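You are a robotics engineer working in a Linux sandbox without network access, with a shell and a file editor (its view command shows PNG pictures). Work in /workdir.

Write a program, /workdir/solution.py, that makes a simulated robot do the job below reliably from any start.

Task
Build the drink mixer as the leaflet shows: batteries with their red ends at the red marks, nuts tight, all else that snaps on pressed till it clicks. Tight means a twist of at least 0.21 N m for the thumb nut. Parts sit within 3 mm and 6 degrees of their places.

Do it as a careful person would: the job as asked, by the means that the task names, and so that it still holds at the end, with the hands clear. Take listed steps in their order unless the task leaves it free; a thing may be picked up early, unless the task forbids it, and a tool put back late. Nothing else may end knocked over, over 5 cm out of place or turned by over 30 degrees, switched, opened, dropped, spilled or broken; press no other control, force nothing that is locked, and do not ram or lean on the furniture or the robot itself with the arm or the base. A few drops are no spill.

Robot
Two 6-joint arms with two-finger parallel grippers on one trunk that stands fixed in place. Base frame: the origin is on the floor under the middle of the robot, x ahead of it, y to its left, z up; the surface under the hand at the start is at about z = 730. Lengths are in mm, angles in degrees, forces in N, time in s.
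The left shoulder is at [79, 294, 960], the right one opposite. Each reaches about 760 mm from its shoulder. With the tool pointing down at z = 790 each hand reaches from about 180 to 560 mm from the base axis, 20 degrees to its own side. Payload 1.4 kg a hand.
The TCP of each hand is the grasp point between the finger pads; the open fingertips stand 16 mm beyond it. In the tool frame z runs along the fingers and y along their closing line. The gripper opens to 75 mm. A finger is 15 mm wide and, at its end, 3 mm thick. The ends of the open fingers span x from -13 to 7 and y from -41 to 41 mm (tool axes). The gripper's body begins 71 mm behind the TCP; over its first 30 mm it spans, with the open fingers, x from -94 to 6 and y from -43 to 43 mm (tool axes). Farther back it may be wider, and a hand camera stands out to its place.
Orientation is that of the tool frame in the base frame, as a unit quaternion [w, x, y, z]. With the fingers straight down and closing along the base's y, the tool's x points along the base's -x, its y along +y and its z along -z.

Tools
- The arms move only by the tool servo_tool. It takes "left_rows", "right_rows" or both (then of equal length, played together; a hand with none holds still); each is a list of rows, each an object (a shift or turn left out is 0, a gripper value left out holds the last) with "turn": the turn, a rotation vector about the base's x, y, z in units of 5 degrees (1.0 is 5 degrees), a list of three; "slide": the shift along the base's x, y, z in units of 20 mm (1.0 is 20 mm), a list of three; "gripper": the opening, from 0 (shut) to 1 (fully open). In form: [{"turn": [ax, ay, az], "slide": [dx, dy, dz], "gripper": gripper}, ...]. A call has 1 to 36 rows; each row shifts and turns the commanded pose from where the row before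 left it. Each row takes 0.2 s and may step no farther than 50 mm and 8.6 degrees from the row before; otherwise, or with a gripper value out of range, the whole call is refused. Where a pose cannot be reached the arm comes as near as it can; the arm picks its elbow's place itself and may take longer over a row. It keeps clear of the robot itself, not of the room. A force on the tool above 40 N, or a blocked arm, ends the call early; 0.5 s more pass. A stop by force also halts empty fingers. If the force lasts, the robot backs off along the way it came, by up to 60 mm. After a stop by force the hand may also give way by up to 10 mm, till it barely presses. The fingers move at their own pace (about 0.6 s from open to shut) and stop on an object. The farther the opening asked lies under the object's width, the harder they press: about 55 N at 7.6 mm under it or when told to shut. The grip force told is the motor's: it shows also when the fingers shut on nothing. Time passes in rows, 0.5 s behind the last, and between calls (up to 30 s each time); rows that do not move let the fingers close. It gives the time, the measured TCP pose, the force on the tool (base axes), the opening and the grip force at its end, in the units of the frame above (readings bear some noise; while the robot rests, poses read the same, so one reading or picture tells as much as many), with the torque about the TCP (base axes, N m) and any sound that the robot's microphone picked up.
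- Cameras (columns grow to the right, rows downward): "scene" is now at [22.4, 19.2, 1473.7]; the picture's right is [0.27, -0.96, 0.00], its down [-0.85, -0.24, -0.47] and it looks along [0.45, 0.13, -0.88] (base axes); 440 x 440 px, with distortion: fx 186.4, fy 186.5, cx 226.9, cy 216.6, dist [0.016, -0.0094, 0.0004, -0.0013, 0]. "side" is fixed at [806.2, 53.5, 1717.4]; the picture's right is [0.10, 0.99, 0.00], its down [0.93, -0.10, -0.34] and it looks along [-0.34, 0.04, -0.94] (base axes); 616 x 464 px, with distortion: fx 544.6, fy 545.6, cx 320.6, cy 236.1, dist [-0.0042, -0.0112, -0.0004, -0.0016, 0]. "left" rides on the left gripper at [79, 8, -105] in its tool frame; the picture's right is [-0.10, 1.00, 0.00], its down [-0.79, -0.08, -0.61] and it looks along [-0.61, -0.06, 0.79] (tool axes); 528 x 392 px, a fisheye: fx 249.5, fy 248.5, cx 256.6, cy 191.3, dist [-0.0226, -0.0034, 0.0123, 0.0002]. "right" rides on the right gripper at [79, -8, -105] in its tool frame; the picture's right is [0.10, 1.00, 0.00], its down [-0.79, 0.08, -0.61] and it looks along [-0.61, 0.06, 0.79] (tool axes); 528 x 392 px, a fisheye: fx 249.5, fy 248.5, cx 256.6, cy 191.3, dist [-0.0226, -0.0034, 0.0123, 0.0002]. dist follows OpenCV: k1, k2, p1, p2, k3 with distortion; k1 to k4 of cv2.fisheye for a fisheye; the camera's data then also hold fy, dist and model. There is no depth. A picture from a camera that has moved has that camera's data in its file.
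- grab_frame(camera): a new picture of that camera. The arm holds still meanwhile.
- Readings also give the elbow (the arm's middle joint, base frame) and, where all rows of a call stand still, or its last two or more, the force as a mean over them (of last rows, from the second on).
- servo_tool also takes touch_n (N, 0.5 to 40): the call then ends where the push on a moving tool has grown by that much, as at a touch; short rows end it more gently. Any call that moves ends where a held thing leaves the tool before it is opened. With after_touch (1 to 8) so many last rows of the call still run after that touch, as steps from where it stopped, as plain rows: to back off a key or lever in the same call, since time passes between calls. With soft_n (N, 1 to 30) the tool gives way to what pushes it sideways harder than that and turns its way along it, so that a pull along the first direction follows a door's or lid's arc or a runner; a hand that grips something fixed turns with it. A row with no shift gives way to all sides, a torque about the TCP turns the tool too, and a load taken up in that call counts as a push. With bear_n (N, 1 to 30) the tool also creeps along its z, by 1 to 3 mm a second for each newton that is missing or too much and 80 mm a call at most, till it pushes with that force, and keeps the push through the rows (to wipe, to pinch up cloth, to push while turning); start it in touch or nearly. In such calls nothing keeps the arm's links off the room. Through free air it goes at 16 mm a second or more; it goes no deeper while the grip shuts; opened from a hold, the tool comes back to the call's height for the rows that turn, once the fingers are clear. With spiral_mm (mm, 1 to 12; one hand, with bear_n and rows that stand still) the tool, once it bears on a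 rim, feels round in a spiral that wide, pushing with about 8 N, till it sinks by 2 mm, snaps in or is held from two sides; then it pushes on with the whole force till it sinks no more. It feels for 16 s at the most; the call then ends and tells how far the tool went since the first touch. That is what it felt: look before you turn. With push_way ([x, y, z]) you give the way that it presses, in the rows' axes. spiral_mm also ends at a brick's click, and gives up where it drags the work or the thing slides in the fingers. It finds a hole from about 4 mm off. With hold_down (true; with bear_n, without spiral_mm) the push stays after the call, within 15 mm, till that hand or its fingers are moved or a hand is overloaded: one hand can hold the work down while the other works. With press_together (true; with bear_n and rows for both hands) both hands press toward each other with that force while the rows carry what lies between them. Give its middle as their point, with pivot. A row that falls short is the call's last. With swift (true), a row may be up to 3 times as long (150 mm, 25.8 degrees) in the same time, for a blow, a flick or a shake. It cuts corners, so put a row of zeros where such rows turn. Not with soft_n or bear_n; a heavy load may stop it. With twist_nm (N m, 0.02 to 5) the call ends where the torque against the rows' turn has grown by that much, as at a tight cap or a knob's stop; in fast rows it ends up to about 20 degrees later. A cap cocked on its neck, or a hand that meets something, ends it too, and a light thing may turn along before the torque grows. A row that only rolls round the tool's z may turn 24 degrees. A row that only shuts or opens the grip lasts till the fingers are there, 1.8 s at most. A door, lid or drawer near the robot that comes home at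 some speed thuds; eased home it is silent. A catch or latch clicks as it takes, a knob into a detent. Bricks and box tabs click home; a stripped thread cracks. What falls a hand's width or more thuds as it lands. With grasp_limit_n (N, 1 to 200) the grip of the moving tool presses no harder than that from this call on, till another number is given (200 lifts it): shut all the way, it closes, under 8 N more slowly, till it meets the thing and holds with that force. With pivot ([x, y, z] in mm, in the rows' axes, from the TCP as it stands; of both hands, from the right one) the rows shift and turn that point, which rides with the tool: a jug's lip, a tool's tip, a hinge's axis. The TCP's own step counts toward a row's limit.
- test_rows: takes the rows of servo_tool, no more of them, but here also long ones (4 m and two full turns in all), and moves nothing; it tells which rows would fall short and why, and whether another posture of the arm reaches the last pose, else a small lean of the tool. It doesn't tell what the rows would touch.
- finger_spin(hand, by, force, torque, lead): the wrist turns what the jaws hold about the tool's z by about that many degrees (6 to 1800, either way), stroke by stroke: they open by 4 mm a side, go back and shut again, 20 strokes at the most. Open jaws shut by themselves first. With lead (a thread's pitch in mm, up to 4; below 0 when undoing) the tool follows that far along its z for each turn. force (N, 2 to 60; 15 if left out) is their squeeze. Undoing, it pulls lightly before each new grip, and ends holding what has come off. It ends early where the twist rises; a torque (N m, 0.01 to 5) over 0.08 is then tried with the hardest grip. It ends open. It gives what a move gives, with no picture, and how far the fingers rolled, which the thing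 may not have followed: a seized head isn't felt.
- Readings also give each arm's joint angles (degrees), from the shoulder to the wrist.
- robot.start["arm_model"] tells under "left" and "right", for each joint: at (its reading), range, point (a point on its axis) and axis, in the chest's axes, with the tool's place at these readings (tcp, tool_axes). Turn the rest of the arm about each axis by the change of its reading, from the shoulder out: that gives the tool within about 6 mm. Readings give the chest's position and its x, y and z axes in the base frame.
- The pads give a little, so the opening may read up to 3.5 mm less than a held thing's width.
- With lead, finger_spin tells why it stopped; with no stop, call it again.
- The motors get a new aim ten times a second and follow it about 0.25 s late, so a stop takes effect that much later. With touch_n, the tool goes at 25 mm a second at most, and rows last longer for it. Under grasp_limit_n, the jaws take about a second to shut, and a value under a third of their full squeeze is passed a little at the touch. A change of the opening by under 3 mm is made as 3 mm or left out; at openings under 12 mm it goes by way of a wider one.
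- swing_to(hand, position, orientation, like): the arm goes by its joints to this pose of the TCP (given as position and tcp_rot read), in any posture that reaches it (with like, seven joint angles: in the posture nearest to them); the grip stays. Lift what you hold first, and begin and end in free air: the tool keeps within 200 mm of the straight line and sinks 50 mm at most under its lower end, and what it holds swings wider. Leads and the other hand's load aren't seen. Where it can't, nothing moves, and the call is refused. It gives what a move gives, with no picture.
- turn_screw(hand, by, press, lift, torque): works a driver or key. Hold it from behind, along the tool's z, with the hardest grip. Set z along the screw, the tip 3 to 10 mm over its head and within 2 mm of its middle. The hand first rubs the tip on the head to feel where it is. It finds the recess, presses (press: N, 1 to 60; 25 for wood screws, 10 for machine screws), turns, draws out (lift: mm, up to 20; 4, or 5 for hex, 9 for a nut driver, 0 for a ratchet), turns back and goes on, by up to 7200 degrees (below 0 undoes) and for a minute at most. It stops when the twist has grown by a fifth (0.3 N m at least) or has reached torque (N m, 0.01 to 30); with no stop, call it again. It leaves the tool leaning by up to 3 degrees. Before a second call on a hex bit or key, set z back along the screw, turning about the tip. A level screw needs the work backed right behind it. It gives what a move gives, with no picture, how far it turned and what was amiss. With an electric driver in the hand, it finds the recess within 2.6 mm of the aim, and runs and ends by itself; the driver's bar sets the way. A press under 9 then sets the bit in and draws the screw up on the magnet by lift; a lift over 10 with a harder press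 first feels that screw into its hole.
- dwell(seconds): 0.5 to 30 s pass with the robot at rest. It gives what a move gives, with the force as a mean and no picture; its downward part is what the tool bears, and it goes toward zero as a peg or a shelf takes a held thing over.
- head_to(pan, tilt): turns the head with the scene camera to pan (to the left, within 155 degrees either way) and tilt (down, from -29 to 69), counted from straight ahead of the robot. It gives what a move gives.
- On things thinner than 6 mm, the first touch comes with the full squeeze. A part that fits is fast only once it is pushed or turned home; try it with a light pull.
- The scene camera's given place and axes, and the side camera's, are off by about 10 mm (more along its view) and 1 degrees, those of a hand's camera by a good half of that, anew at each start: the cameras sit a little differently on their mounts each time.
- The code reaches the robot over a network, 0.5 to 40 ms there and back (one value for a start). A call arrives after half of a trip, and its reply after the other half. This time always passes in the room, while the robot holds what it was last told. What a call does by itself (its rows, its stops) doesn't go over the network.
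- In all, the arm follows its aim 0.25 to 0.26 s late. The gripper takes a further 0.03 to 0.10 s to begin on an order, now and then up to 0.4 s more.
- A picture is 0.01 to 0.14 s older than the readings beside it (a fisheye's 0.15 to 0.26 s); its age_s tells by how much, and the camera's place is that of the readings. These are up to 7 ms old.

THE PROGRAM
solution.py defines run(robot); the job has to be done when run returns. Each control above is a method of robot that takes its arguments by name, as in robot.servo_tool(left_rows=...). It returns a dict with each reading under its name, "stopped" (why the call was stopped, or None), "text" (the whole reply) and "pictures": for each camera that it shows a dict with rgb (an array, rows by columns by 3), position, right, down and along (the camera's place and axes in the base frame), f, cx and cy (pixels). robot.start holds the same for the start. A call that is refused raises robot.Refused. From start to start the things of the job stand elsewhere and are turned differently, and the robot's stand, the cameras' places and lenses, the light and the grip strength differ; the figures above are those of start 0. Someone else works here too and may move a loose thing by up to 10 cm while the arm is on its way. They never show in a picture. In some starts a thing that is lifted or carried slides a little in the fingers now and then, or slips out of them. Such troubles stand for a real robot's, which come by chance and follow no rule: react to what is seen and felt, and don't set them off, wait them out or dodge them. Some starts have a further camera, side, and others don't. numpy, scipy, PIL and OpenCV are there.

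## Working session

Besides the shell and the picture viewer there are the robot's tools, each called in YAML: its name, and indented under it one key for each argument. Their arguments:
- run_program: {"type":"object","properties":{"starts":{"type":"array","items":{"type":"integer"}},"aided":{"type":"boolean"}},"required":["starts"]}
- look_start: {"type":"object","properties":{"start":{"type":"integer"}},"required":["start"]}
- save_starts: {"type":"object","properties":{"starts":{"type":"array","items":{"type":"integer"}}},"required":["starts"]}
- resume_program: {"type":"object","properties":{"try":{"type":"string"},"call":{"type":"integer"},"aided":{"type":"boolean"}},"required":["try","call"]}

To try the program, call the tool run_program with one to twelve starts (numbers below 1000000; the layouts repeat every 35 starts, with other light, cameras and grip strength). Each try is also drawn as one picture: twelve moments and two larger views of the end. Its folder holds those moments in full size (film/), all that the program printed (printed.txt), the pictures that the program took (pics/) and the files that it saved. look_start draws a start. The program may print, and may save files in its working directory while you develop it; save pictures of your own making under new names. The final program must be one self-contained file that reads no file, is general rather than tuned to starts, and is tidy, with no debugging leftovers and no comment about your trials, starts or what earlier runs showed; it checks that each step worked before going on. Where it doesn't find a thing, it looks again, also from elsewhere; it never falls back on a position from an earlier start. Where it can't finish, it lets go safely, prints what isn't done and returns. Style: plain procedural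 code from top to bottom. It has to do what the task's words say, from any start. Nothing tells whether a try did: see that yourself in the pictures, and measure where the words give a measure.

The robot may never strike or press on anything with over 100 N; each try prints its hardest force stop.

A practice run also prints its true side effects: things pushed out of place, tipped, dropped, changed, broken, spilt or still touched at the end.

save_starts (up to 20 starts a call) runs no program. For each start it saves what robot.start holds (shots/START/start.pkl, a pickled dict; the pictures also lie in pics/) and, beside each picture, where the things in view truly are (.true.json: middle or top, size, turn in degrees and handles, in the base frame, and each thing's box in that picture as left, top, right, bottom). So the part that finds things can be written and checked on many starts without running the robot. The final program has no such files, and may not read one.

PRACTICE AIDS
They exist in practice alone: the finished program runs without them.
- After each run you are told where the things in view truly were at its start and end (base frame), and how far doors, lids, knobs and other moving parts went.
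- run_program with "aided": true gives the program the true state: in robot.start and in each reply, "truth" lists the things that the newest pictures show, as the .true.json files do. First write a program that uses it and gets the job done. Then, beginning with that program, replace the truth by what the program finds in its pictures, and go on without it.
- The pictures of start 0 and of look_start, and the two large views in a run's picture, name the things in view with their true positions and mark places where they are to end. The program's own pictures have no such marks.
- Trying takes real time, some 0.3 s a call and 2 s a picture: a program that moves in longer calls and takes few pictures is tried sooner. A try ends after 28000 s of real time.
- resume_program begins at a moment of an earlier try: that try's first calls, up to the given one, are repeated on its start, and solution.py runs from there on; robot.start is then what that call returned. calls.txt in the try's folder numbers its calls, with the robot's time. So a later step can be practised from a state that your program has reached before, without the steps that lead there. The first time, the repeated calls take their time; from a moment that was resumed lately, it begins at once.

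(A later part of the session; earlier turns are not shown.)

```bash
cd /workdir && cat src/30_calibrate.py src/40_fit.py
```

```text
# ---------------------------------------------------------------- calibration
# The readings are some degrees off. Each arm's errors are 24 numbers: where its foot stands, its
# joints' offsets, their give under the arm's weight, and how the camera sits on the gripper.

ERROR_SPREAD = np.array([4, 4, 4, 1, 1, 1] + [2] * 6 + [.03, .01, .03, .1, .3, .001] + [6, 6, 6, 2, 2, 2])
USUAL_GIVE = np.array([-0.1, 0.04, 0.03, 0.5, 1.2, 0])
JITTER = np.array([.4, .4, .4, .06, .06, .06])
LINK_MASS = np.array([1.5, 1.0, 0.45, 0.4, 0.7])


def joint_errors(hand, q, errors, play):
    tool, places, axes = forward(hand, q)
    centres = np.array([places[1:3].mean(0), places[2:4].mean(0), places[3], places[4], apply(tool, [-40, 0, -90])])
    arms = centres - places[:, None]
    borne = np.arange(1, 6) >= np.arange(6)[:, None]
    torques = ((axes[:, None, 1] * arms[..., 0] - axes[:, None, 0] * arms[..., 1]) * LINK_MASS * borne).sum(1) * 0.00981
    torques[0] = play
    return errors[6:12] + (USUAL_GIVE + errors[12:18]) * torques


def foot_pose(hand, errors):
    foot = pose([60, 300 * SIDE[hand], 960])
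    return foot @ step_pose(errors[:6]) @ inv(foot)


def true_flange(hand, read, errors, play):
    """Where the gripper truly is when the readings give this pose."""
    q = inverse(hand, read)
    return foot_pose(hand, errors) @ forward(hand, q + joint_errors(hand, q, errors, play))[0] @ step_pose(errors[18:])


def read_flange(hand, true, errors, play):
    """The reading at which the gripper truly has this pose."""
    q = inverse(hand, inv(foot_pose(hand, errors)) @ true @ inv(step_pose(errors[18:])))
    first = q - joint_errors(hand, q, errors, play)
    return forward(hand, q - joint_errors(hand, first, errors, play))[0]


def matched_rays(views):
    """Pairs of pictures and the rays, in each camera's axes, to the features that both show."""
    sift = cv2.SIFT_create(1000, contrastThreshold=0.015, enable_precise_upscale=True)
    found = []
    for view in views:
        grey = cv2.cvtColor(view["rgb"], cv2.COLOR_RGB2GRAY)
        spots, marks = sift.detectAndCompute(grey, cv2.erode(view["clear"].astype(np.uint8), np.ones((9, 9))))
        found.append((lens_rays(view, [spot.pt for spot in spots]), np.sqrt(marks / marks.sum(1, keepdims=True))))
    pairs = []
    for i, (rays_i, marks_i) in enumerate(found):
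        for j, (rays_j, marks_j) in enumerate(found[:i]):
            unlike = 1 - marks_i @ marks_j.T
            best, back = unlike.argmin(1), unlike.argmin(0)
            rows = np.arange(len(best))
            least = unlike[rows, best]
            unlike[rows, best] = 1
            keep = rows[(back[best] == rows) & (least < 0.5 * unlike.min(1)) & (least < 0.08)]
            pairs += [np.r_[i, j, rays_i[k], rays_j[best[k]]] for k in keep]
    return np.array(pairs)


def fit_arms(views, pairs, unknowns, scales, anchors=None):
    """Fits both arms' errors, and a small jitter for each picture, so that matched rays meet."""
    count = len(views)
    i, j = pairs[:, :2].astype(int).T
    spread = np.r_[ERROR_SPREAD, ERROR_SPREAD, np.tile(JITTER, count)]
    columns = np.c_[6 * i[:, None] + np.arange(6), 6 * j[:, None] + np.arange(6)]
    for scale in scales:
        chain = np.c_[np.zeros((6 * count, 48)), np.eye(6 * count)]
        for n, view in enumerate(views):
            first = 0 if view["hand"] == "left" else 24
            errors, jitter = unknowns[first:first + 24], unknowns[48 + 6 * n:54 + 6 * n]
            T = true_flange(view["hand"], view["read"], errors, view["play"]) @ view["mount"]
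            view["T"] = pose(T[:3, 3] + jitter[:3], rot(jitter[3:]) @ T[:3, :3])
            for k in range(24):
                nudged = true_flange(view["hand"], view["read"], errors + 0.01 * (np.arange(24) == k), view["play"]) @ view["mount"]
                chain[6 * n:6 * n + 6, first + k] = np.concatenate(gap(T, nudged)) / 0.01
        poses = np.array([view["T"] for view in views])
        a = np.einsum("nij,nj->ni", poses[i, :3, :3], pairs[:, 2:5])
        b = np.einsum("nij,nj->ni", poses[j, :3, :3], pairs[:, 5:8])
        line, across = poses[j, :3, 3] - poses[i, :3, 3], np.cross(a, b)
        size = np.hypot(norm(np.cross(line, a)), norm(np.cross(line, b))) / 250
        miss = (line * across).sum(1) / size
        weight = 1 / (1 + (miss / scale) ** 2) / (3 * scale) ** 2
        pull = (miss / size)[:, None] / 250 ** 2
        shift = across - pull * (np.cross(a, np.cross(line, a)) + np.cross(b, np.cross(line, b)))
        turn_a = np.cross(a, np.cross(b, line)) + pull * (a * line).sum(1)[:, None] * np.cross(a, line)
        turn_b = np.cross(b, np.cross(line, a)) + pull * (b * line).sum(1)[:, None] * np.cross(b, line)
        slopes = np.c_[-shift, np.radians(turn_a), shift, np.radians(turn_b)]
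        J = sparse.csr_matrix(((slopes / size[:, None]).ravel(), (np.repeat(np.arange(len(a)), 12), columns.ravel())),
                              (len(a), 6 * count))
        H, g = (J.T @ sparse.diags(weight) @ J).toarray(), J.T @ (weight * miss)
        if anchors is not None:
            mean = np.tile(np.diag([0, 0, 10, 100, 100, 0]), count) / count
            H += mean.T @ mean
            g += mean.T @ mean @ np.ravel([gap(A, T) for A, T in zip(anchors, poses)])
        unknowns = unknowns - np.linalg.solve(chain.T @ H @ chain + np.diag(spread ** -2.0), chain.T @ g + unknowns / spread ** 2)
    return unknowns, np.mean(np.abs(miss) < 0.5)


def plane_pixels(view, x, y, z):
    """Where a picture shows each point of a level grid, worked out on a grid four times coarser."""
    xs, ys = x.reshape(-1, 4).mean(1), y.reshape(-1, 4).mean(1)
    points = np.stack(np.broadcast_arrays(xs[:, None], ys, z), -1)
    return cv2.resize(project(view, points).astype(np.float32), (len(y), len(x)))


def levelling(views, span):
    """The motion that lays the table top, found by its grain, level at its height."""
    x, y, heights = 150 + 1.5 * np.arange(384), -480 + 1.5 * np.arange(640), np.linspace(-span, span, 13)
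    grains = []
    for view in views:
        wood = cv2.erode((view["clear"] & is_wood(view)).astype(np.uint8), np.ones((9, 9))).astype(np.float32)
        grey = np.log(view["rgb"].mean(2, dtype=np.float32) + 5)
        grain = cv2.GaussianBlur(grey, (0, 0), 0.8) - cv2.GaussianBlur(grey, (0, 0), 2.5)
        grains.append(np.clip(grain, -0.015, 0.015) * wood)
    agreement = []
    for height in heights:
        laid = np.array([cv2.remap(grain, plane_pixels(view, x, y, TABLE + height), None, cv2.INTER_LINEAR)
                         for view, grain in zip(views, grains)])
        agreement.append((laid.sum(0) ** 2 - (laid ** 2).sum(0)).reshape(6, 64, 10, 64).sum((1, 3)))
    agreement = np.array(agreement).reshape(len(heights), -1)
    tiles = np.arange(agreement.shape[1])
    peak = agreement.argmax(0).clip(1, len(heights) - 2)
    below, at, above = (agreement[peak + k, tiles] for k in (-1, 0, 1))
    sharp = np.maximum(2 * at - below - above, 1e-6) * (agreement.argmax(0) == peak)
    seen = heights[peak] + (heights[1] - heights[0]) * (above - below) / (2 * sharp + 1e-6) * (sharp > 0)
    xs, ys = np.meshgrid(x.reshape(6, -1).mean(1), y.reshape(10, -1).mean(1), indexing="ij")
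    A = np.c_[np.ones(xs.size), xs.ravel() - 400, ys.ravel()]
    plane = np.zeros(3)
    for scale in (10, 5, 2, 1, 0.7, 0.7):
        weight = np.sqrt(sharp / (1 + ((A @ plane - seen) / scale) ** 2))
        plane = np.linalg.lstsq(A * weight[:, None], seen * weight, rcond=None)[0]
    return pose([400, 0, TABLE], rot(np.degrees([-plane[2], plane[1], 0]))) @ pose([-400, 0, -TABLE - plane[0]])


def calibrate(views):
    """Sets each picture's true pose. Gives the arms' errors and the share of matches that fit."""
    pairs = matched_rays(views)
    unknowns, share = fit_arms(views, pairs, np.zeros(48 + 6 * len(views)), (20, 10, 5, 2, 1, 0.5, 0.4, 0.4))
    for span in (15, 6):
        level = levelling(views, span)
        unknowns, share = fit_arms(views, pairs, unknowns, (0.4, 0.4, 0.4), [level @ view["T"] for view in views])
    return {"left": unknowns[:24], "right": unknowns[24:48]}, share


# ---------------------------------------------------------------- fitting shapes to pictures

def shown_edges(shape, T, view, others):
    """The shape's edge points, with their directions, that lie open to this picture."""
    eye = view["T"][:3, 3]
    own_eye = apply(inv(T), eye)
    found = edges(shape, own_eye)
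    found = found[~hides(shape, found[:, :3], own_eye, -0.25)]
    points, ways = apply(T, found[:, :3]), found[:, 3:] @ T[:3, :3].T
    keep = sample(view["field"], project(view, points)) > 0.99
    for other, place in others:
        if keep.any():
            keep[keep] = ~hides(other, apply(inv(place), points[keep]), apply(inv(place), eye), 1.0)
    return points[keep], ways[keep]


def edge_pixels(view, points, ways):
    """Each edge point's pixel, the edge's direction and normal there, and the pixel's move per mm along each axis."""
    at = project(view, points)
    slopes = (project(view, points[:, None] + 0.1 * np.eye(3)) - at[:, None]) / 0.1
    along = unit(np.einsum("nk,nkj->nj", ways, slopes))
    return at, along, along[:, ::-1] * [1, -1], slopes


def contrast(change):
    """How strong a change of colour is; a mere change of brightness, as at a shadow, counts less."""
    return norm(change - 0.4 * change.mean(-1, keepdims=True))


def slide_onto(shape, T, views, radius, others=()):
    """The level shift, within the radius, at which the shape's edges meet the most contrast."""
    steps = np.arange(-radius, radius + 0.1, 1.0)
    shifts = np.stack(np.meshgrid(steps, steps, [0], indexing="ij"), -1).reshape(-1, 3)
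    merit = np.zeros(len(shifts))
    for view in views:
        points, ways = shown_edges(shape, T, view, [*others, *view["hands"]])
        if len(points):
            every = len(points) // 80 + 1
            at, _, across, slopes = edge_pixels(view, points[::every], ways[::every])
            pixels, across = at[:, None] + shifts @ slopes, across[:, None] * 0.8
            strength = contrast(sample(view["colour"], pixels + across) - sample(view["colour"], pixels - across))
            merit += (strength / (strength + 0.12)).sum(0)
    return shifted(T, shifts[merit.argmax()])


def seek_edges(view, points, ways, span):
    """How many pixels off each edge point the picture has its edge, how clear that is, and the pixels per mm of shift."""
    at, along, across, slopes = edge_pixels(view, points, ways)
    steps = np.arange(-span - 1, span + 1.1, 0.5)
    pixels = at[:, None] + steps[:, None] * across[:, None]
    profile = sum(sample(view["colour"], pixels + aside * along[:, None]) for aside in (-1, 0, 1)) / 3
    change = contrast(profile[:, 2:] - profile[:, :-2])
    before, middle, after = change[:, :-2], change[:, 1:-1], change[:, 2:]
    merit = ((middle >= before) & (middle > after)) * np.minimum(middle, 0.1 + 0.3 * middle) * np.exp(-(steps[2:-2] / span) ** 2)
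    best = np.arange(len(at)), merit.argmax(1)
    offset = steps[2:-2][best[1]] + 0.25 * (after - before)[best] / np.maximum((2 * middle - before - after)[best], 1e-6)
    strength = np.maximum(middle[best] * (merit[best] > 0) - 0.015, 0)
    return offset.clip(-span, span), strength / (strength + 0.04), np.einsum("nj,nkj->nk", across, slopes)


def fit(shape, T, views, spread, others=(), frame=None, spans=(4, 3, 2, 1.5, 1.5)):
    """Moves a shape, within a spread given in the frame's axes, onto the pictures' edges.
    Gives its pose and how well its edges are borne out, from 0 to 1."""
    frame = T if frame is None else frame
    moved, placed, match = np.zeros(6), T, 0.0
    for span in spans:
        rows = []
        for view in views:
            points, ways = shown_edges(shape, placed, view, [*others, *view["hands"]])
            if len(points):
                offset, clarity, slopes = seek_edges(view, points, ways, span)
                slopes = slopes @ frame[:3, :3]
                rows.append(np.c_[slopes, np.radians(np.cross(apply(inv(frame), points), slopes)), offset, clarity])
        if sum(map(len, rows)) < 8:
            return T, 0.0
        rows = np.vstack(rows)
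        J, offset, clarity, step = rows[:, :6], rows[:, 6], rows[:, 7], np.zeros(6)
        for scale in (span, span / 2, span / 3, span / 4):
            weight = clarity / (1 + ((offset - J @ step) / scale) ** 2)
            step = np.linalg.solve((J.T * weight) @ J + np.diag(np.power(spread, -2.0)), J.T @ (weight * offset) - moved / np.square(spread))
        moved = moved + step
        placed = frame @ step_pose(moved) @ inv(frame) @ T
        match = np.mean(clarity * np.exp(-((offset - J @ step) / 0.8) ** 2))
    return placed, match
```

```bash
cd /workdir && cat src/42_find.py src/45_robot.py
```

```text
# ---------------------------------------------------------------- finding the parts
# A paint is a range of log(red / green), log(blue / green) and log(green), all zero for the table.

PAINTS = {"red": ((0.5, -0.4, -4), (4, 0.7, 2)), "teal": ((-4, 0.03, -2), (-0.25, 0.62, 2)), "blue": ((-4, 0.6, -2.5), (0, 4, 2)),
          "brass": ((-0.05, -4, -2), (0.5, -0.33, 2)), "dark": ((-0.35, -0.1, -4), (0.3, 0.7, -0.95)),
          "pale": ((-0.25, 0.1, -0.55), (0.06, 0.55, 2)), "grey": ((-0.3, 0.14, -1.3), (0.08, 0.65, 2))}
OBLONG = ("base", "tray", "cover", "bridge")
LYING = rot([0, 90, 0])
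RESTS = {kind: [pose()] for kind in SHAPES}
RESTS["battery"] = [pose([0, 0, 8], LYING)]
RESTS["sleeve"] = [pose([0, 0, 8]), pose([-57, 0, 9], LYING)]
RESTS["whisk"] = [pose(), pose([-56, 0, 10.5], rot([0, 87.6, 0]))]
COUNTS = {"base": 1, "tray": 1, "cover": 1, "bridge": 1, "beaker": 1, "sleeve": 2, "cap": 1, "motor": 1, "dish": 1, "whisk": 1,
          "battery": 4, "nut": 2, "knob": 1, "ring": 2}


def lattice(xs, ys, zs):
    return np.array([(x, y, z) for x in xs for y in ys for z in zs], float)


def outline(x, y, z):
    return np.vstack([lattice(np.linspace(-x, x, 5), (-y, y), [z]), lattice((-x, x), np.linspace(-y, y, 5), [z])])


def spot(paint, z, inner, outer):
    return [(paint, 1, np.vstack([circle(inner, z, 8), circle(inner * 0.6, z, 4)])), (paint, -1, circle(outer, z, 12))]


# Points of each part that show a paint, and points beside it that do not, each group with its weight.
PROBES = {
    "base": [("pale", 0.6, lattice((-40, 20, 80, 122), (-64, -25, 25, 64), [24])), ("dark", 0.6, outline(28, 57, 36) - [86, 0, 0]),
             ("pale", -0.6, outline(142, 84, 24)), ("dark", -0.6, outline(42, 71, 36) - [86, 0, 0])],
    "battery": [("teal", 0.65, lattice([0], [0], (-17, -10, -3, 4))), ("red", 0.6, lattice([0], [0], (15, 18))),
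                ("teal", -0.6, lattice([0], (-12, 12), (-15, 0))), ("red", -0.6, lattice([0], (-12, 12), [16]))],
    "knob": spot("red", 12, 6, 17),
    "cover": [("teal", 1, outline(27, 56, 6)), ("teal", -1, outline(38, 67, 6))],
    "tray": [("grey", 1, outline(56, 24, 4)), ("grey", -1, outline(70, 38, 4))],
    "dish": spot("grey", 6, 24, 37),
    "beaker": spot("dark", 90, 18, 36),
    "sleeve": [("dark", 1, lattice([0], [0], range(15, 112, 16))), ("dark", -1, np.vstack([circle(20, z, 6) for z in (70, 105)]))],
    "bridge": [("pale", 1, outline(63, 17, 12)), ("pale", -0.8, outline(74, 28, 12)), ("pale", -0.3, circle(5, 12, 3))],
    "ring": spot("blue", 6, 8, 17),
    "nut": spot("brass", 12, 10, 20),
    "whisk": [("grey", 0.8, circle(7, 105, 6)), ("grey", -1, circle(25, 105, 8)), ("grey", 0.4, circle(4, 5, 3)), ("grey", -0.4, circle(21, 5, 8))],
    "motor": spot("grey", 40, 15, 27),
    "cap": spot("red", 30, 19, 32),
}


def tones(view):
    red, green, blue = np.moveaxis(np.log(cv2.GaussianBlur(view["colour"], (0, 0), 0.6) + 0.03), -1, 0)
    return np.dstack([red - green, blue - green, green])


def is_wood(view):
    redness, blueness, brightness = np.moveaxis(tones(view), -1, 0)
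    return (redness > -0.09) & (redness < 0.08) & (blueness > -0.2) & (blueness < 0.11) & (brightness > -1.1)


def painted(view, paint):
    """How well each pixel matches a paint, and whether it shows the room at all."""
    if paint not in view:
        low, high = np.array(PAINTS[paint], np.float32)
        inside = np.minimum(tones(view) - low, high - tones(view)) / np.float32([0.15, 0.1, 0.4])
        shown = view["field"] * view["clear"]
        view[paint] = (255 * np.dstack([np.clip(inside.min(2) + 0.5, 0, 1) * shown, shown])).astype(np.uint8)
    return view[paint]


def add_depth(views, things):
    """Enters in each picture how far off, pixel by pixel, these things hide what lies behind them."""
    for view in views:
        depth = np.full(view["field"].shape, np.inf, np.float32)
        for thing in things:
            points = apply(thing["T"], SKINS[thing["kind"]])
            pixels = np.round(project(view, points)).astype(int).clip(0, np.array(depth.shape[::-1]) - 1)
            np.minimum.at(depth, (pixels[:, 1], pixels[:, 0]), norm(points - view["T"][:3, 3]).astype(np.float32))
        view["depth"] = np.minimum(view.get("depth", np.inf), cv2.erode(depth, np.ones((3, 3))))


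def laid_out(view, image, x, y, z):
    """An image of this picture laid onto a level grid, and how far each point of the grid is from the camera."""
    eye = view["T"][:3, 3]
    away = np.sqrt(((x - eye[0]) ** 2 + (z - eye[2]) ** 2).astype(np.float32)[:, None] + ((y - eye[1]) ** 2).astype(np.float32))
    return cv2.remap(image, plane_pixels(view, x, y, z), None, cv2.INTER_NEAREST if image.ndim == 2 else cv2.INTER_LINEAR), away


def paint_layer(paint, views, x, y, z):
    """The share of the pictures that show this paint, at each point of a level grid."""
    total = np.zeros((len(x), len(y), 2), np.float32)
    for view in views:
        depth, away = laid_out(view, view["depth"], x, y, z)
        total += laid_out(view, painted(view, paint), x, y, z)[0] * (away < depth + 6)[..., None]
    return total[..., 0] / (total[..., 1] + 30 + 8 * len(views))


def likely_places(kind, rest, views, area, count):
    """The poses in this area at which a part's probes meet their paints best."""
    x, y = (low - 150 + 2.0 * np.arange(4 * int((high - low + 300) / 8)) for low, high in area)
    yaws = [0] if kind not in OBLONG and tilt_of(rest) < 1 else range(0, 360, 4 if kind == "base" else 6)
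    best, best_yaw, layers = np.full((len(x) - 150, len(y) - 150), -9, np.float32), np.zeros((len(x) - 150, len(y) - 150)), {}
    for yaw in yaws:
        score = np.zeros_like(best)
        for paint, weight, points in PROBES[kind]:
            for i, j, level in np.round(apply(yawed(yaw) @ rest, points) / [2, 2, 6]).astype(int).clip([-75, -75, 0], 74):
                if (paint, level) not in layers:
                    layers[paint, level] = paint_layer(paint, views, x, y, TABLE + 6 * level)
                score += np.float32(weight / len(points)) * layers[paint, level][75 + i:i - 75, 75 + j:j - 75]
        best_yaw[score > best] = yaw
        best = np.maximum(best, score)
    best = cv2.GaussianBlur(best, (0, 0), 0.7)
    i, j = np.nonzero((best == ndimage.maximum_filter(best, 15)) & (best > 0.12))
    return [yawed(best_yaw[i[k], j[k]], [x[75 + i[k]], y[75 + j[k]], TABLE]) @ rest for k in np.argsort(-best[i, j])[:count]]


def open_to(view, points, others):
    eye = view["T"][:3, 3]
    free = np.ones(len(points), bool)
    for shape, place in others:
        free &= ~hides(shape, apply(inv(place), points), apply(inv(place), eye), 0)
    return free


def paint_match(kind, T, views, others):
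    score = 0
    for paint, weight, points in PROBES[kind]:
        points = apply(T, points)
        total = sum(open_to(view, points, others) @ sample(painted(view, paint), project(view, points)).astype(float) for view in views)
        score += weight * total[0] / (total[1] + 100)
    return score


def nearest_views(views, T, others, count):
    middle = T[None, :3, 3] + 10 * UP
    seeing = [view for view in views if sample(view["field"] * view["clear"], project(view, middle))[0] > 0.99 and open_to(view, middle, others)[0]]
    return sorted(seeing, key=lambda view: norm(view["T"][:3, 3] - middle[0]))[:count]


def shapes_near(things, place, radius=260):
    return [(SHAPES[thing["kind"]], thing["T"]) for thing in things if norm(thing["T"][:2, 3] - place[:2]) < radius]


def leeway(kind):
    """How far, in mm and degrees, a part that stands about may be from a first guess."""
    return [3, 3, 2.5, 2, 2, 6] if kind == "battery" else [3, 3, 1, 0.3, 0.3, 4]


def search(kind, views, area, known, wanted=1):
    """Candidates for a kind of part, best first, each with a score from 0 to 1."""
    found = []
    for rest in RESTS[kind]:
        for T in likely_places(kind, rest, views, area, wanted + 7):
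            middle = apply(T, MIDDLES[kind])
            others = shapes_near(known, middle)
            seeing = nearest_views(views, pose(middle), others, 8)
            if seeing and not any(overlaps(kind, T, other) for other in known):
                T = slide_onto(SHAPES[kind], T, seeing[:4], 4, others)
                T, match = fit(SHAPES[kind], T, seeing, leeway(kind), others, pose(apply(T, MIDDLES[kind])))
                colour = paint_match(kind, T, seeing, others)
                found.append({"kind": kind, "T": T, "score": match * min(max(colour, 0) / 0.7, 1), "parts": (match, colour)})
        found.sort(key=lambda thing: -thing["score"])
        found = [thing for n, thing in enumerate(found) if not any(overlaps(kind, thing["T"], other) for other in found[:n])]
        if sum(thing["score"] > 0.45 for thing in found) >= wanted:
            break
    return found


def overlaps(kind, T, other):
    """Whether a part at this pose would stand inside another."""
    middle = apply(inv(other["T"]) @ T, MIDDLES[kind])
    solid = [dict(piece, bore=0) for piece in SHAPES[other["kind"]]]
    return hides(solid, middle[None], middle + 0.5, 4)[0]
# ---------------------------------------------------------------- the robot

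state = SimpleNamespace(robot=None, reply=None, read={}, aim={}, width={}, play={"left": 0.0, "right": 0.0},
                        errors={"left": np.zeros(24), "right": np.zeros(24)}, mount={}, given_mount={}, wood={},
                        foot={}, offsets={}, things=[], clutter=None)


def note(reply):
    for hand in SIDE:
        w, x, y, z = reply[hand + "_tcp_rot"]
        T = pose(reply[hand + "_position"], Rotation.from_quat([x, y, z, w]).as_matrix())
        swing = inverse(hand, T)[0] - inverse(hand, state.read.get(hand, T))[0]
        state.play[hand] = np.clip(state.play[hand] + swing / 0.15, -1, 1)
        state.read[hand], state.width[hand] = T, reply[hand + "_gripper_width"]
    state.reply = reply
    return reply


def tool(hand):
    """Where the hand's TCP truly is."""
    return true_flange(hand, state.read[hand], state.errors[hand], state.play[hand])


def as_read(hand, T):
    return read_flange(hand, T, state.errors[hand], state.play[hand])


def force(hand):
    return np.array(state.reply[hand + "_wrist_force"])


def row(shift=(0, 0, 0), turn=(0, 0, 0)):
    return {"slide": [float(v) / 20 for v in shift], "turn": [float(v) / 5 for v in turn]}


def rows_along(start, path, pace):
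    """Rows that lead through these poses, at most pace mm each."""
    rows = []
    for goal in path:
        shift, turn = gap(start, goal)
        count = math.ceil(max(norm(shift) / pace, norm(turn) / 8, 1e-6))
        rows += [row(shift / count, turn / count)] * count
        start = goal
    return rows


def servo(hand, rows, **options):
    """Plays rows and keeps track of the commanded pose."""
    for first in range(0, len(rows), 36):
        reply = note(state.robot.servo_tool(**{hand + "_rows": rows[first:first + 36]}, **options))
        if reply["stopped"] or "out of reach" in reply["text"]:
            state.aim[hand] = state.read[hand]
            break
        for step in rows[first:first + 36]:
            aim = state.aim.get(hand, state.read[hand])
            state.aim[hand] = pose(aim[:3, 3] + 20 * np.array(step.get("slide", 0)), rot(5 * np.array(step.get("turn", [0, 0, 0]))) @ aim[:3, :3])
    return reply


def steer(hand, path, pace=5, **options):
    """Commands the hand along these poses, whatever holds it back."""
    return servo(hand, rows_along(state.aim[hand], [as_read(hand, T) for T in path], pace) + [{}], **options)


def follow(hand, path, pace=35, **options):
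    """Moves a free hand from where it is along these poses."""
    state.aim[hand] = state.read[hand]
    return steer(hand, path, pace, **options)


def settle(hand, T, within=0.8, tries=6):
    """Nudges the hand, which trails its command, until it stands at this pose."""
    for _ in range(tries):
        shift, turn = gap(tool(hand), T)
        if norm(shift) < within and norm(turn) < within:
            break
        share = 1 if norm(shift) > 3 else 0.75
        servo(hand, rows_along(pose(), [pose(shift * share, rot(turn * share))], 10) + [{}])
    state.aim[hand] = state.read[hand]


def jaws(hand, width, **options):
    return servo(hand, [{"gripper": float(np.clip(width / 75, 0, 1))}, {}], **options)


def raw_picture(hand):
    shot = state.robot.grab_frame(camera=hand)["pictures"][hand]
    axes = Rotation.from_matrix(np.array([shot["right"], shot["down"], shot["along"]]).T).as_matrix()
    return {"hand": hand, "rgb": shot["rgb"], "focal": np.array([shot["f"], shot["fy"]]), "centre": np.array([shot["cx"], shot["cy"]]),
            "dist": shot["dist"], "T": pose(shot["position"], axes), "read": state.read[hand], "play": state.play[hand]}


def develop(view, hands):
    """Adds the colours, as shares of the table's, and what hides the view."""
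    height, width = view["rgb"].shape[:2]
    view["colour"] = view["rgb"].astype(np.float32) / state.wood[view["hand"]]
    view["field"] = np.zeros((height, width), np.float32)
    view["field"][3:-3, 3:-3] = np.hypot(*np.ogrid[3 - height // 2:height // 2 - 3, 3 - width // 2:width // 2 - 3]) < 250
    view["hands"] = hands
    return view


def picture(hand):
    view = raw_picture(hand)
    view["tool"] = true_flange(hand, view["T"] @ inv(state.given_mount[hand]), state.errors[hand], view["play"])
    view["T"] = view["tool"] @ state.mount[hand]
    return develop(view, [(gripper(state.width[hand]), view["tool"]), (gripper(state.width[OTHER[hand]]), tool(OTHER[hand]))])


def press(hand, newtons, at):
    """Bears straight down through this point: each soft joint is asked for the torque that takes."""
    q = inverse(hand, state.read[hand])
    T, places, axes = forward(hand, q)
    torques = np.cross(axes, T[:3, 3] + at - tool(hand)[:3, 3] - places)[:, 2] * newtons / 1000
    return servo(hand, rows_along(state.aim[hand], [forward(hand, q - np.degrees(torques / STIFFNESS))[0]], 10) + [{}] * 2)


def relax(hand):
    """Takes the command back to where the hand stands."""
    for _ in range(4):
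        if norm(gap(state.aim[hand], state.read[hand])[0]) > 1.5:
            servo(hand, rows_along(state.aim[hand], [state.read[hand]], 15) + [{}])


def lower(hand, T, most=9.0, step=2.0):
    """Lets the hand straight down to this pose, steering it on the way, till it is there or bears on something.
    Gives how far above the pose it stays."""
    for _ in range(60):
        shift, turn = gap(tool(hand), T)
        lead, twist = gap(state.read[hand], state.aim[hand])
        if shift[2] > -0.7 or lead[2] < -most:
            break
        aside = 0.7 * shift[:2] - 0.5 * lead[:2] * (norm(lead[:2]) > 6)
        down = max(step, -shift[2] / 2 - 4) if lead[2] > -6 else step
        servo(hand, rows_along(pose(), [pose([*aside, -min(down, 25)], rot(0.5 * turn * (norm(twist) < 4)))], 6) + [{}])
    return -gap(tool(hand), T)[0][2]
```

```bash
cd /workdir && cat src/50_survey.py src/60_paths.py src/65_holds.py
```

```text
# ---------------------------------------------------------------- the survey

# The left hand's poses, high over the table, as x, y, z, heading, tilt and roll; the right hand mirrors them.
SURVEY = [(250, 330, 950, 5, -8, 0), (330, 470, 960, 15, 12, -25), (450, 420, 965, 15, 22, 35), (470, 270, 960, 0, 28, -5),
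          (400, 230, 940, -10, 0, -60), (300, 200, 940, -15, -5, 60), (480, 130, 965, -20, 26, 30), (440, 10, 960, -35, 20, -35),
          (330, 0, 945, -45, 8, 20), (240, 90, 945, -40, -12, -30), (330, 150, 990, -20, 15, 5), (400, 330, 935, 5, 5, 75)]
PARK = (230, 430, 980, 30, 0, 0)


def mirrored(hand, x, y, z, heading, tilt, roll):
    s = SIDE[hand]
    return pose([x, y * s, z], pointing(heading * s, tilt, roll * s))


def survey_pictures(hand):
    views = []
    for place in SURVEY:
        follow(hand, [mirrored(hand, *place)] * 2)
        views.append(raw_picture(hand))
    follow(hand, [mirrored(hand, *PARK)])
    mounts = np.array([inv(view["read"]) @ view["T"] for view in views])
    state.given_mount[hand] = pose(mounts[:, :3, 3].mean(0), Rotation.from_matrix(mounts[:, :3, :3]).mean().as_matrix())
    table = np.stack(np.meshgrid(np.arange(200, 560, 10.0), np.arange(-350, 350, 10.0), [TABLE]), -1).reshape(-1, 3)
    backdrop = np.percentile([view["rgb"] for view in views], 75, axis=0).astype(np.float32)
    clear = backdrop.mean(2) > 0.6 * np.median(backdrop[:140, 150:380])
    seen = [sample(view["rgb"], pixels)[sample(clear.astype(np.float32), pixels) > 0.99] for view in views for pixels in [project(view, table)]]
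    state.wood[hand] = np.median(np.vstack(seen), 0).astype(np.float32)
    for view in views:
        view.update(mount=state.given_mount[hand], read=view["T"] @ inv(state.given_mount[hand]), clear=clear)
        develop(view, [])
    return views, develop(dict(views[0], rgb=backdrop), [])


def survey():
    """Pictures of the whole table, from which the arms' errors and the fingers' places are worked out."""
    for hand in SIDE:
        jaws(hand, 75)
        follow(hand, [mirrored(hand, *PARK)])
    taken = {hand: survey_pictures(hand) for hand in SIDE}
    views = taken["left"][0] + taken["right"][0]
    errors, share = calibrate(views)
    for hand, (own, backdrop) in taken.items():
        backdrop["T"] = step_pose(errors[hand][18:]) @ state.given_mount[hand]
        fingers, _ = fit(finger_tips(hand, 75), pose(), [backdrop], [3, 3, 3, 0.5, 0.5, 1.5], spans=(8, 6, 4, 3, 2, 1.5, 1.5))
        state.errors[hand] = np.r_[errors[hand][:18], fingers[:3, 3], rotvec(fingers)]
        state.mount[hand] = inv(fingers) @ backdrop["T"]
        state.foot[hand] = foot_pose(hand, errors[hand])
        state.offsets[hand] = joint_errors(hand, np.array([0, 60, 70, 30, 90, 0]), errors[hand], 0)
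        for view in own:
            view["hands"] = [(gripper(75), view["T"] @ inv(state.mount[hand]))]
    return views, share
# ---------------------------------------------------------------- keeping clear
# The room is a map of heights. Each margin has its own copy, widened and raised by that much.

CELL, MAP_CORNER, MAP_SIZE = 2.0, np.array([-40.0, -800.0]), (520, 800)
MARGINS = (0, 2, 4, 7, 10, 15, 22)
TIP = surface(finger(1, 0)[:1], 4)
FINGER = surface(finger(1, 0)[1:], 9)
FINGER = FINGER[FINGER[:, 2] < -6]
HAND_BODY = surface(PALM + CAMERA, 14)
BALL = surface([drum(-20, 20, 36)], 22)
LOADS = {kind: surface(shape, 7) for kind, shape in SHAPES.items()}


def cells(points):
    index = ((points[..., :2] - MAP_CORNER) / CELL).astype(int)
    return index[..., 0].clip(0, MAP_SIZE[0] - 1), index[..., 1].clip(0, MAP_SIZE[1] - 1)


def disc(radius):
    steps = np.arange(-int(radius), int(radius) + 1)
    return (np.hypot(steps[:, None], steps) <= radius + 0.01).astype(np.uint8)


def robot_heights():
    x, y = MAP_CORNER[:, None, None] + CELL * np.indices(MAP_SIZE)
    return np.maximum(860 * ((x < 162) & (np.abs(y) < 420)), 1030 * (np.hypot(x - 60, np.abs(y) - 300) < 55)).astype(np.float32)


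def map_clutter(views):
    """The heights of all that is not a known thing, and where the table top is bare.
    Space is free where pictures look through it at the table or at a known thing."""
    x, y = (corner + 2 * CELL * (np.arange(size // 2) + 0.5) for corner, size in zip(MAP_CORNER, MAP_SIZE))
    sights = []
    for view in views:
        wood = cv2.erode(is_wood(view).astype(np.uint8), np.ones((2, 2)))
        sights.append(np.where(np.isfinite(view["depth"]), view["depth"] + 4, 1e4 * wood).astype(np.float32) * view["field"] * view["clear"])
    heights = np.full((len(x), len(y)), TABLE + 280, np.float32)
    for z in TABLE + np.array([160, 130, 100, 80, 60, 45, 32, 22, 14, 7, 0]):
        heights[sum(np.greater(*laid_out(view, sight, x, y, z)).astype(int) for view, sight in zip(views, sights)) >= 2] = z
    heights = cv2.resize(ndimage.median_filter(heights, 3), MAP_SIZE[::-1], interpolation=cv2.INTER_NEAREST)
    for thing in state.things:
        heights[footprint(thing, 2)] = TABLE
    bare = cv2.morphologyEx((heights == TABLE).astype(np.uint8), cv2.MORPH_OPEN, disc(4))
    edge = ndimage.median_filter(bare.argmax(0), 151).clip(None, 170)
    heights[np.arange(MAP_SIZE[0])[:, None] < edge + 3] = TABLE
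    return np.maximum(heights, robot_heights()), (bare > 0) & (np.arange(MAP_SIZE[0])[:, None] > edge)


def footprint(thing, margin, T=None):
    covered = np.zeros(MAP_SIZE, np.uint8)
    i, j = cells(apply(thing["T"] if T is None else T, LOADS[thing["kind"]]))
    cv2.fillConvexPoly(covered, cv2.convexHull(np.c_[j, i]), 1)
    return cv2.dilate(covered, disc(margin / CELL)) > 0


def all_but(*without):
    return [thing for thing in state.things if not any(thing is other for other in without)]


def room(*without):
    """The height maps of all that stands about, save these things."""
    heights = state.clutter.copy()
    for thing in all_but(*without):
        points = apply(thing["T"], SKINS[thing["kind"]])
        np.maximum.at(heights, cells(points), points[:, 2].astype(np.float32))
    return np.array([cv2.dilate(heights, disc(margin / CELL)) + 0.7 * margin for margin in MARGINS])


def joints(hand, T):
    """The true joint angles for a true pose."""
    return inverse(hand, inv(state.foot[hand]) @ T)


def joint_slack(hand, q):
    """How many degrees the joints have left; the elbow is kept from going straight."""
    return min(joint_room(q - state.offsets[hand]), q[2] - state.offsets[hand][2] - 27)


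def arm(hand, q):
    """The tool's pose and points along the middle of the arm, from the elbow to the fingers."""
    T, places, _ = forward(hand, q)
    hand_points = apply(T, [(-44, 0, -120), (-60, 0, -75), (-10, 30, -75), (-10, -30, -75), (-10, 0, -20), (80, 0, -105)])
    spine = np.vstack([np.linspace(places[2], places[3], 6), places[4], apply(T, [-44, 0, -205]), hand_points])
    return state.foot[hand] @ T, apply(state.foot[hand], spine)


def margin_of(maps, points):
    i, j = cells(points)
    passed = (points[:, 2] > maps[:, i, j]).all(1)
    return MARGINS[passed.sum() - 1] if passed[0] else -1


def clearances(hand, q, width, maps):
    """How far the fingertips, and how far the rest of the arm, keep from the room."""
    T, spine = arm(hand, q)
    tips, fingers = (apply(T, np.vstack([half + [0, width / 2, 0], half * [1, -1, 1] - [0, width / 2, 0]])) for half in (TIP, FINGER))
    rest = np.vstack([fingers, apply(T, HAND_BODY), (spine[3:8, None] + BALL).reshape(-1, 3)])
    return margin_of(maps, tips) if tips[:, 2].min() > TABLE else -1, min(margin_of(maps, rest), 2 * (rest[:, 2].min() - TABLE))


def clearance(hand, q, width, maps, load, other):
    """How far the arm, and the points of its load, keep from the room and from the other arm's spine."""
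    T, spine = arm(hand, q)
    ends = apply(T, np.vstack([[0, 0, 16]] + ([] if load is None else [load])))
    return min(*clearances(hand, q, width, maps), margin_of(maps, ends), ends[:, 2].min() - TABLE, norm(spine[:, None] - other).min() - 95)


def spine_of(hand):
    return arm(hand, joints(hand, tool(hand)))[1]


def swing(hand, first, last):
    """Joint angles on the straight way between two postures, about 15 mm of the hand's travel apart."""
    return np.linspace(first, last, math.ceil(norm((last - first) * [9, 8, 7, 4, 3, 2]) / 15) + 2)


def route(hand, goal, maps, width, load):
    """Postures that lead to the goal well clear of everything, or None."""
    start, other = tool(hand), spine_of(OTHER[hand])
    ends = [joints(hand, start), joints(hand, goal)]
    limits = JOINT_LOW + state.offsets[hand] + [3, 3, 10, 3, 3, 3], JOINT_HIGH + state.offsets[hand] - 3
    tight = [(T[:3, 3], clearance(hand, q, width, maps, load, other)) for T, q in zip((start, goal), ends)]
    homes = [pose([x, y * SIDE[hand], z], pointing(0, tilt)) for x, y, z, tilt in
             ((300, 300, 1010, 0), (380, 150, 1050, 25), (420, 300, 1080, 35), (380, 450, 1040, 20))]
    for T in (start, goal):
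        back = -rot([0, 0, bearing(hand, T[:3, 3])])[:, 0]
        steps = [UP * up + back * inward for up, inward in ((50, 0), (110, 0), (110, 70), (190, 30), (190, 130), (20, 90), (280, 110))]
        homes += [shifted(T, step) for step in steps + [-70 * T[:3, 2]]]
    stops = ends + [joints(hand, T).clip(*limits) for T in homes]
    lengths = np.array([[len(swing(hand, a, b)) + 3.0 for b in stops] for a in stops])
    for margin in (22, 15, 10, 4):
        costs, checked = lengths.copy(), set()
        while True:
            total, before = sparse.csgraph.dijkstra(costs, indices=1, return_predecessors=True)
            if total[0] > 1e5:
                break
            chain = [0]
            while chain[-1] != 1:
                chain.append(before[chain[-1]])
            for a, b in zip(chain, chain[1:]):
                if (a, b) not in checked and not all(
                        clearance(hand, q, width, maps, load, other) >=
                        min([margin] + [max(0, norm(arm(hand, q)[0][:3, 3] - at) - 25) / 4 + least - 3 for at, least in tight])
                        for q in swing(hand, stops[a], stops[b])):
                    costs[a, b] = costs[b, a] = 1e6
                    break
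                checked.add((a, b))
            else:
                return [stops[k] for k in chain]
    return None


class Trouble(Exception):
    """A step did not go as it should."""


def travel(hand, goal, load=None, maps=None):
    """Takes the hand through free air to the goal."""
    for _ in range(3):
        stops = route(hand, goal, room() if maps is None else maps, state.width[hand], load)
        if stops is None:
            raise Trouble("no clear way")
        rows, last = [], state.read[hand]
        for first, then in zip(stops, stops[1:]):
            path = [as_read(hand, arm(hand, q)[0]) for q in swing(hand, first, then)[::-2][::-1]]
            rows += rows_along(last, path, 40) + [{}]
            last = path[-1]
        reply = servo(hand, rows)
        if reply["stopped"]:
            raise Trouble("stopped on the way")
        if norm(gap(tool(hand), goal)[0]) < 15:
            return
    raise Trouble("fell short")
# ---------------------------------------------------------------- ways to hold the parts

ANY_TURN = range(0, 360, 15)
LEANS = (0, 10, -10, 20, -20, 30, -30, 40, -40)
TILTS = (0, 10, 20, 28, 35, 42, 48)


def hold(point, width, depth, tilt, heading=0, frame=np.eye(3)):
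    """A way to hold a part: the tool's pose in the part's frame, with the fingers reaching so deep past the point."""
    R = pointing(0, tilt)
    outline = np.array([(6, 0, -60), (6, 0, 16), (-7, 0, 16), (-19, 0, 0), (-38, 0, -22)]) @ R.T
    level = outline[:, 2].min() + depth
    cuts = [a + (b - a) * (level - a[2]) / (b[2] - a[2]) for a, b in zip(outline, outline[1:]) if (a[2] - level) * (b[2] - level) < 0]
    pinch = (cuts[0] + cuts[-1]) / 2 @ R
    R = frame @ pointing(heading, tilt)
    return {"G": pose(point - R @ pinch, R), "pinch": pinch, "width": width, "tilt": tilt}


HOLDS = {
    "base": [hold((-86, y, 37), 56.6, 7, tilt, 90) for y in (-30, 0, 30) for tilt in TILTS],
    "battery": [hold((0, 0, -3), 14, 4, tilt, heading, rot([0, -90, 0])) for heading in (0, 180) for tilt in (-32, -22, 0, 22, 32, 42)],
    "knob": [hold((0, 0, 8), 20.8, 5, tilt) for tilt in (-20, -10, *TILTS)],
    "cover": [hold((0, 0, 14), 11.2, 5, tilt, 90) for tilt in (-20, -10, *TILTS)],
    "dish": [hold((0, y, 9), 3, 3.5, tilt) for y in (-28.9, 28.9) for tilt in TILTS],
    "beaker": [hold((0, 0, 82), 55, 6, tilt) for tilt in (*TILTS, 55, 65, 75)],
    "sleeve": [hold((0, 0, z), 17.4, 12, tilt) for z in (75, 95) for tilt in (*TILTS, 55, 65)],
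    "bridge": [hold((x, 0, 7), 43.6, 5, tilt) for x in (-30, 0, 30) for tilt in (-20, -10, *TILTS)],
    "ring": [hold((0, 0, 4.5), 21.2, 3.5, tilt) for tilt in TILTS],
    "nut": [hold((0, 0, 8), 27.2, 5, tilt) for tilt in TILTS],
    "whisk": [hold((0, 0, 106), 29.8, 4, tilt) for tilt in (*TILTS, 55, 65, 75)],
    "motor": [hold((0, 0, 28), 39.6, 8, tilt) for tilt in (*TILTS, 55)],
    "cap": [hold((0, 0, 20), 48.4, 8, tilt) for tilt in (*TILTS, 53)],
}
TURNS = {"base": (0,), "battery": LEANS, "cover": (0, 180), "bridge": (0, 180)}
PICK_LIFT = {"sleeve": 75, "motor": 35, "cap": 35}
ROOM_TO_OPEN = 14


def ease(hand, T, width, maps, lift, seat):
    """How comfortably the hand comes straight down to this pose; below 0 if it cannot. A seat has room for the fingertips."""
    if reach(hand, T[:3, 3]) > 790:
        return -1
    postures = [joints(hand, raised(T, up)) for up in (0, lift)]
    slack = min(joint_slack(hand, q) for q in postures)
    if slack < 2:
        return -1
    postures += [joints(hand, raised(T, up)) for up in np.arange(20, lift - 10, 25)]
    tips, rest = np.min([clearances(hand, q, width, maps) for q in postures], 0)
    if (tips < 0 and not seat) or rest < 2:
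        return -1
    return 10 + min(rest, 15) + 0.8 * min(tips, 7) + 0.6 * min(slack, 16) - 0.1 * tilt_of(T @ pose(R=DOWN)) - 12 * abs(T[2, 1])


def ways_to(kind, T, maps, lift, spare, among=None, seat=False):
    """For each hand and hold that can take a part at this pose: the ease, and the best turn about the part's axis."""
    ways = {}
    for hand, n in among or [(hand, n) for hand in SIDE for n in range(len(HOLDS[kind]))]:
        grip = HOLDS[kind][n]
        best = max((ease(hand, T @ yawed(turn) @ grip["G"], min(grip["width"] + spare, 75), maps, lift, seat), turn)
                   for turn in TURNS.get(kind, ANY_TURN))
        if best[0] >= 0:
            ways[hand, n] = best
    return ways
```

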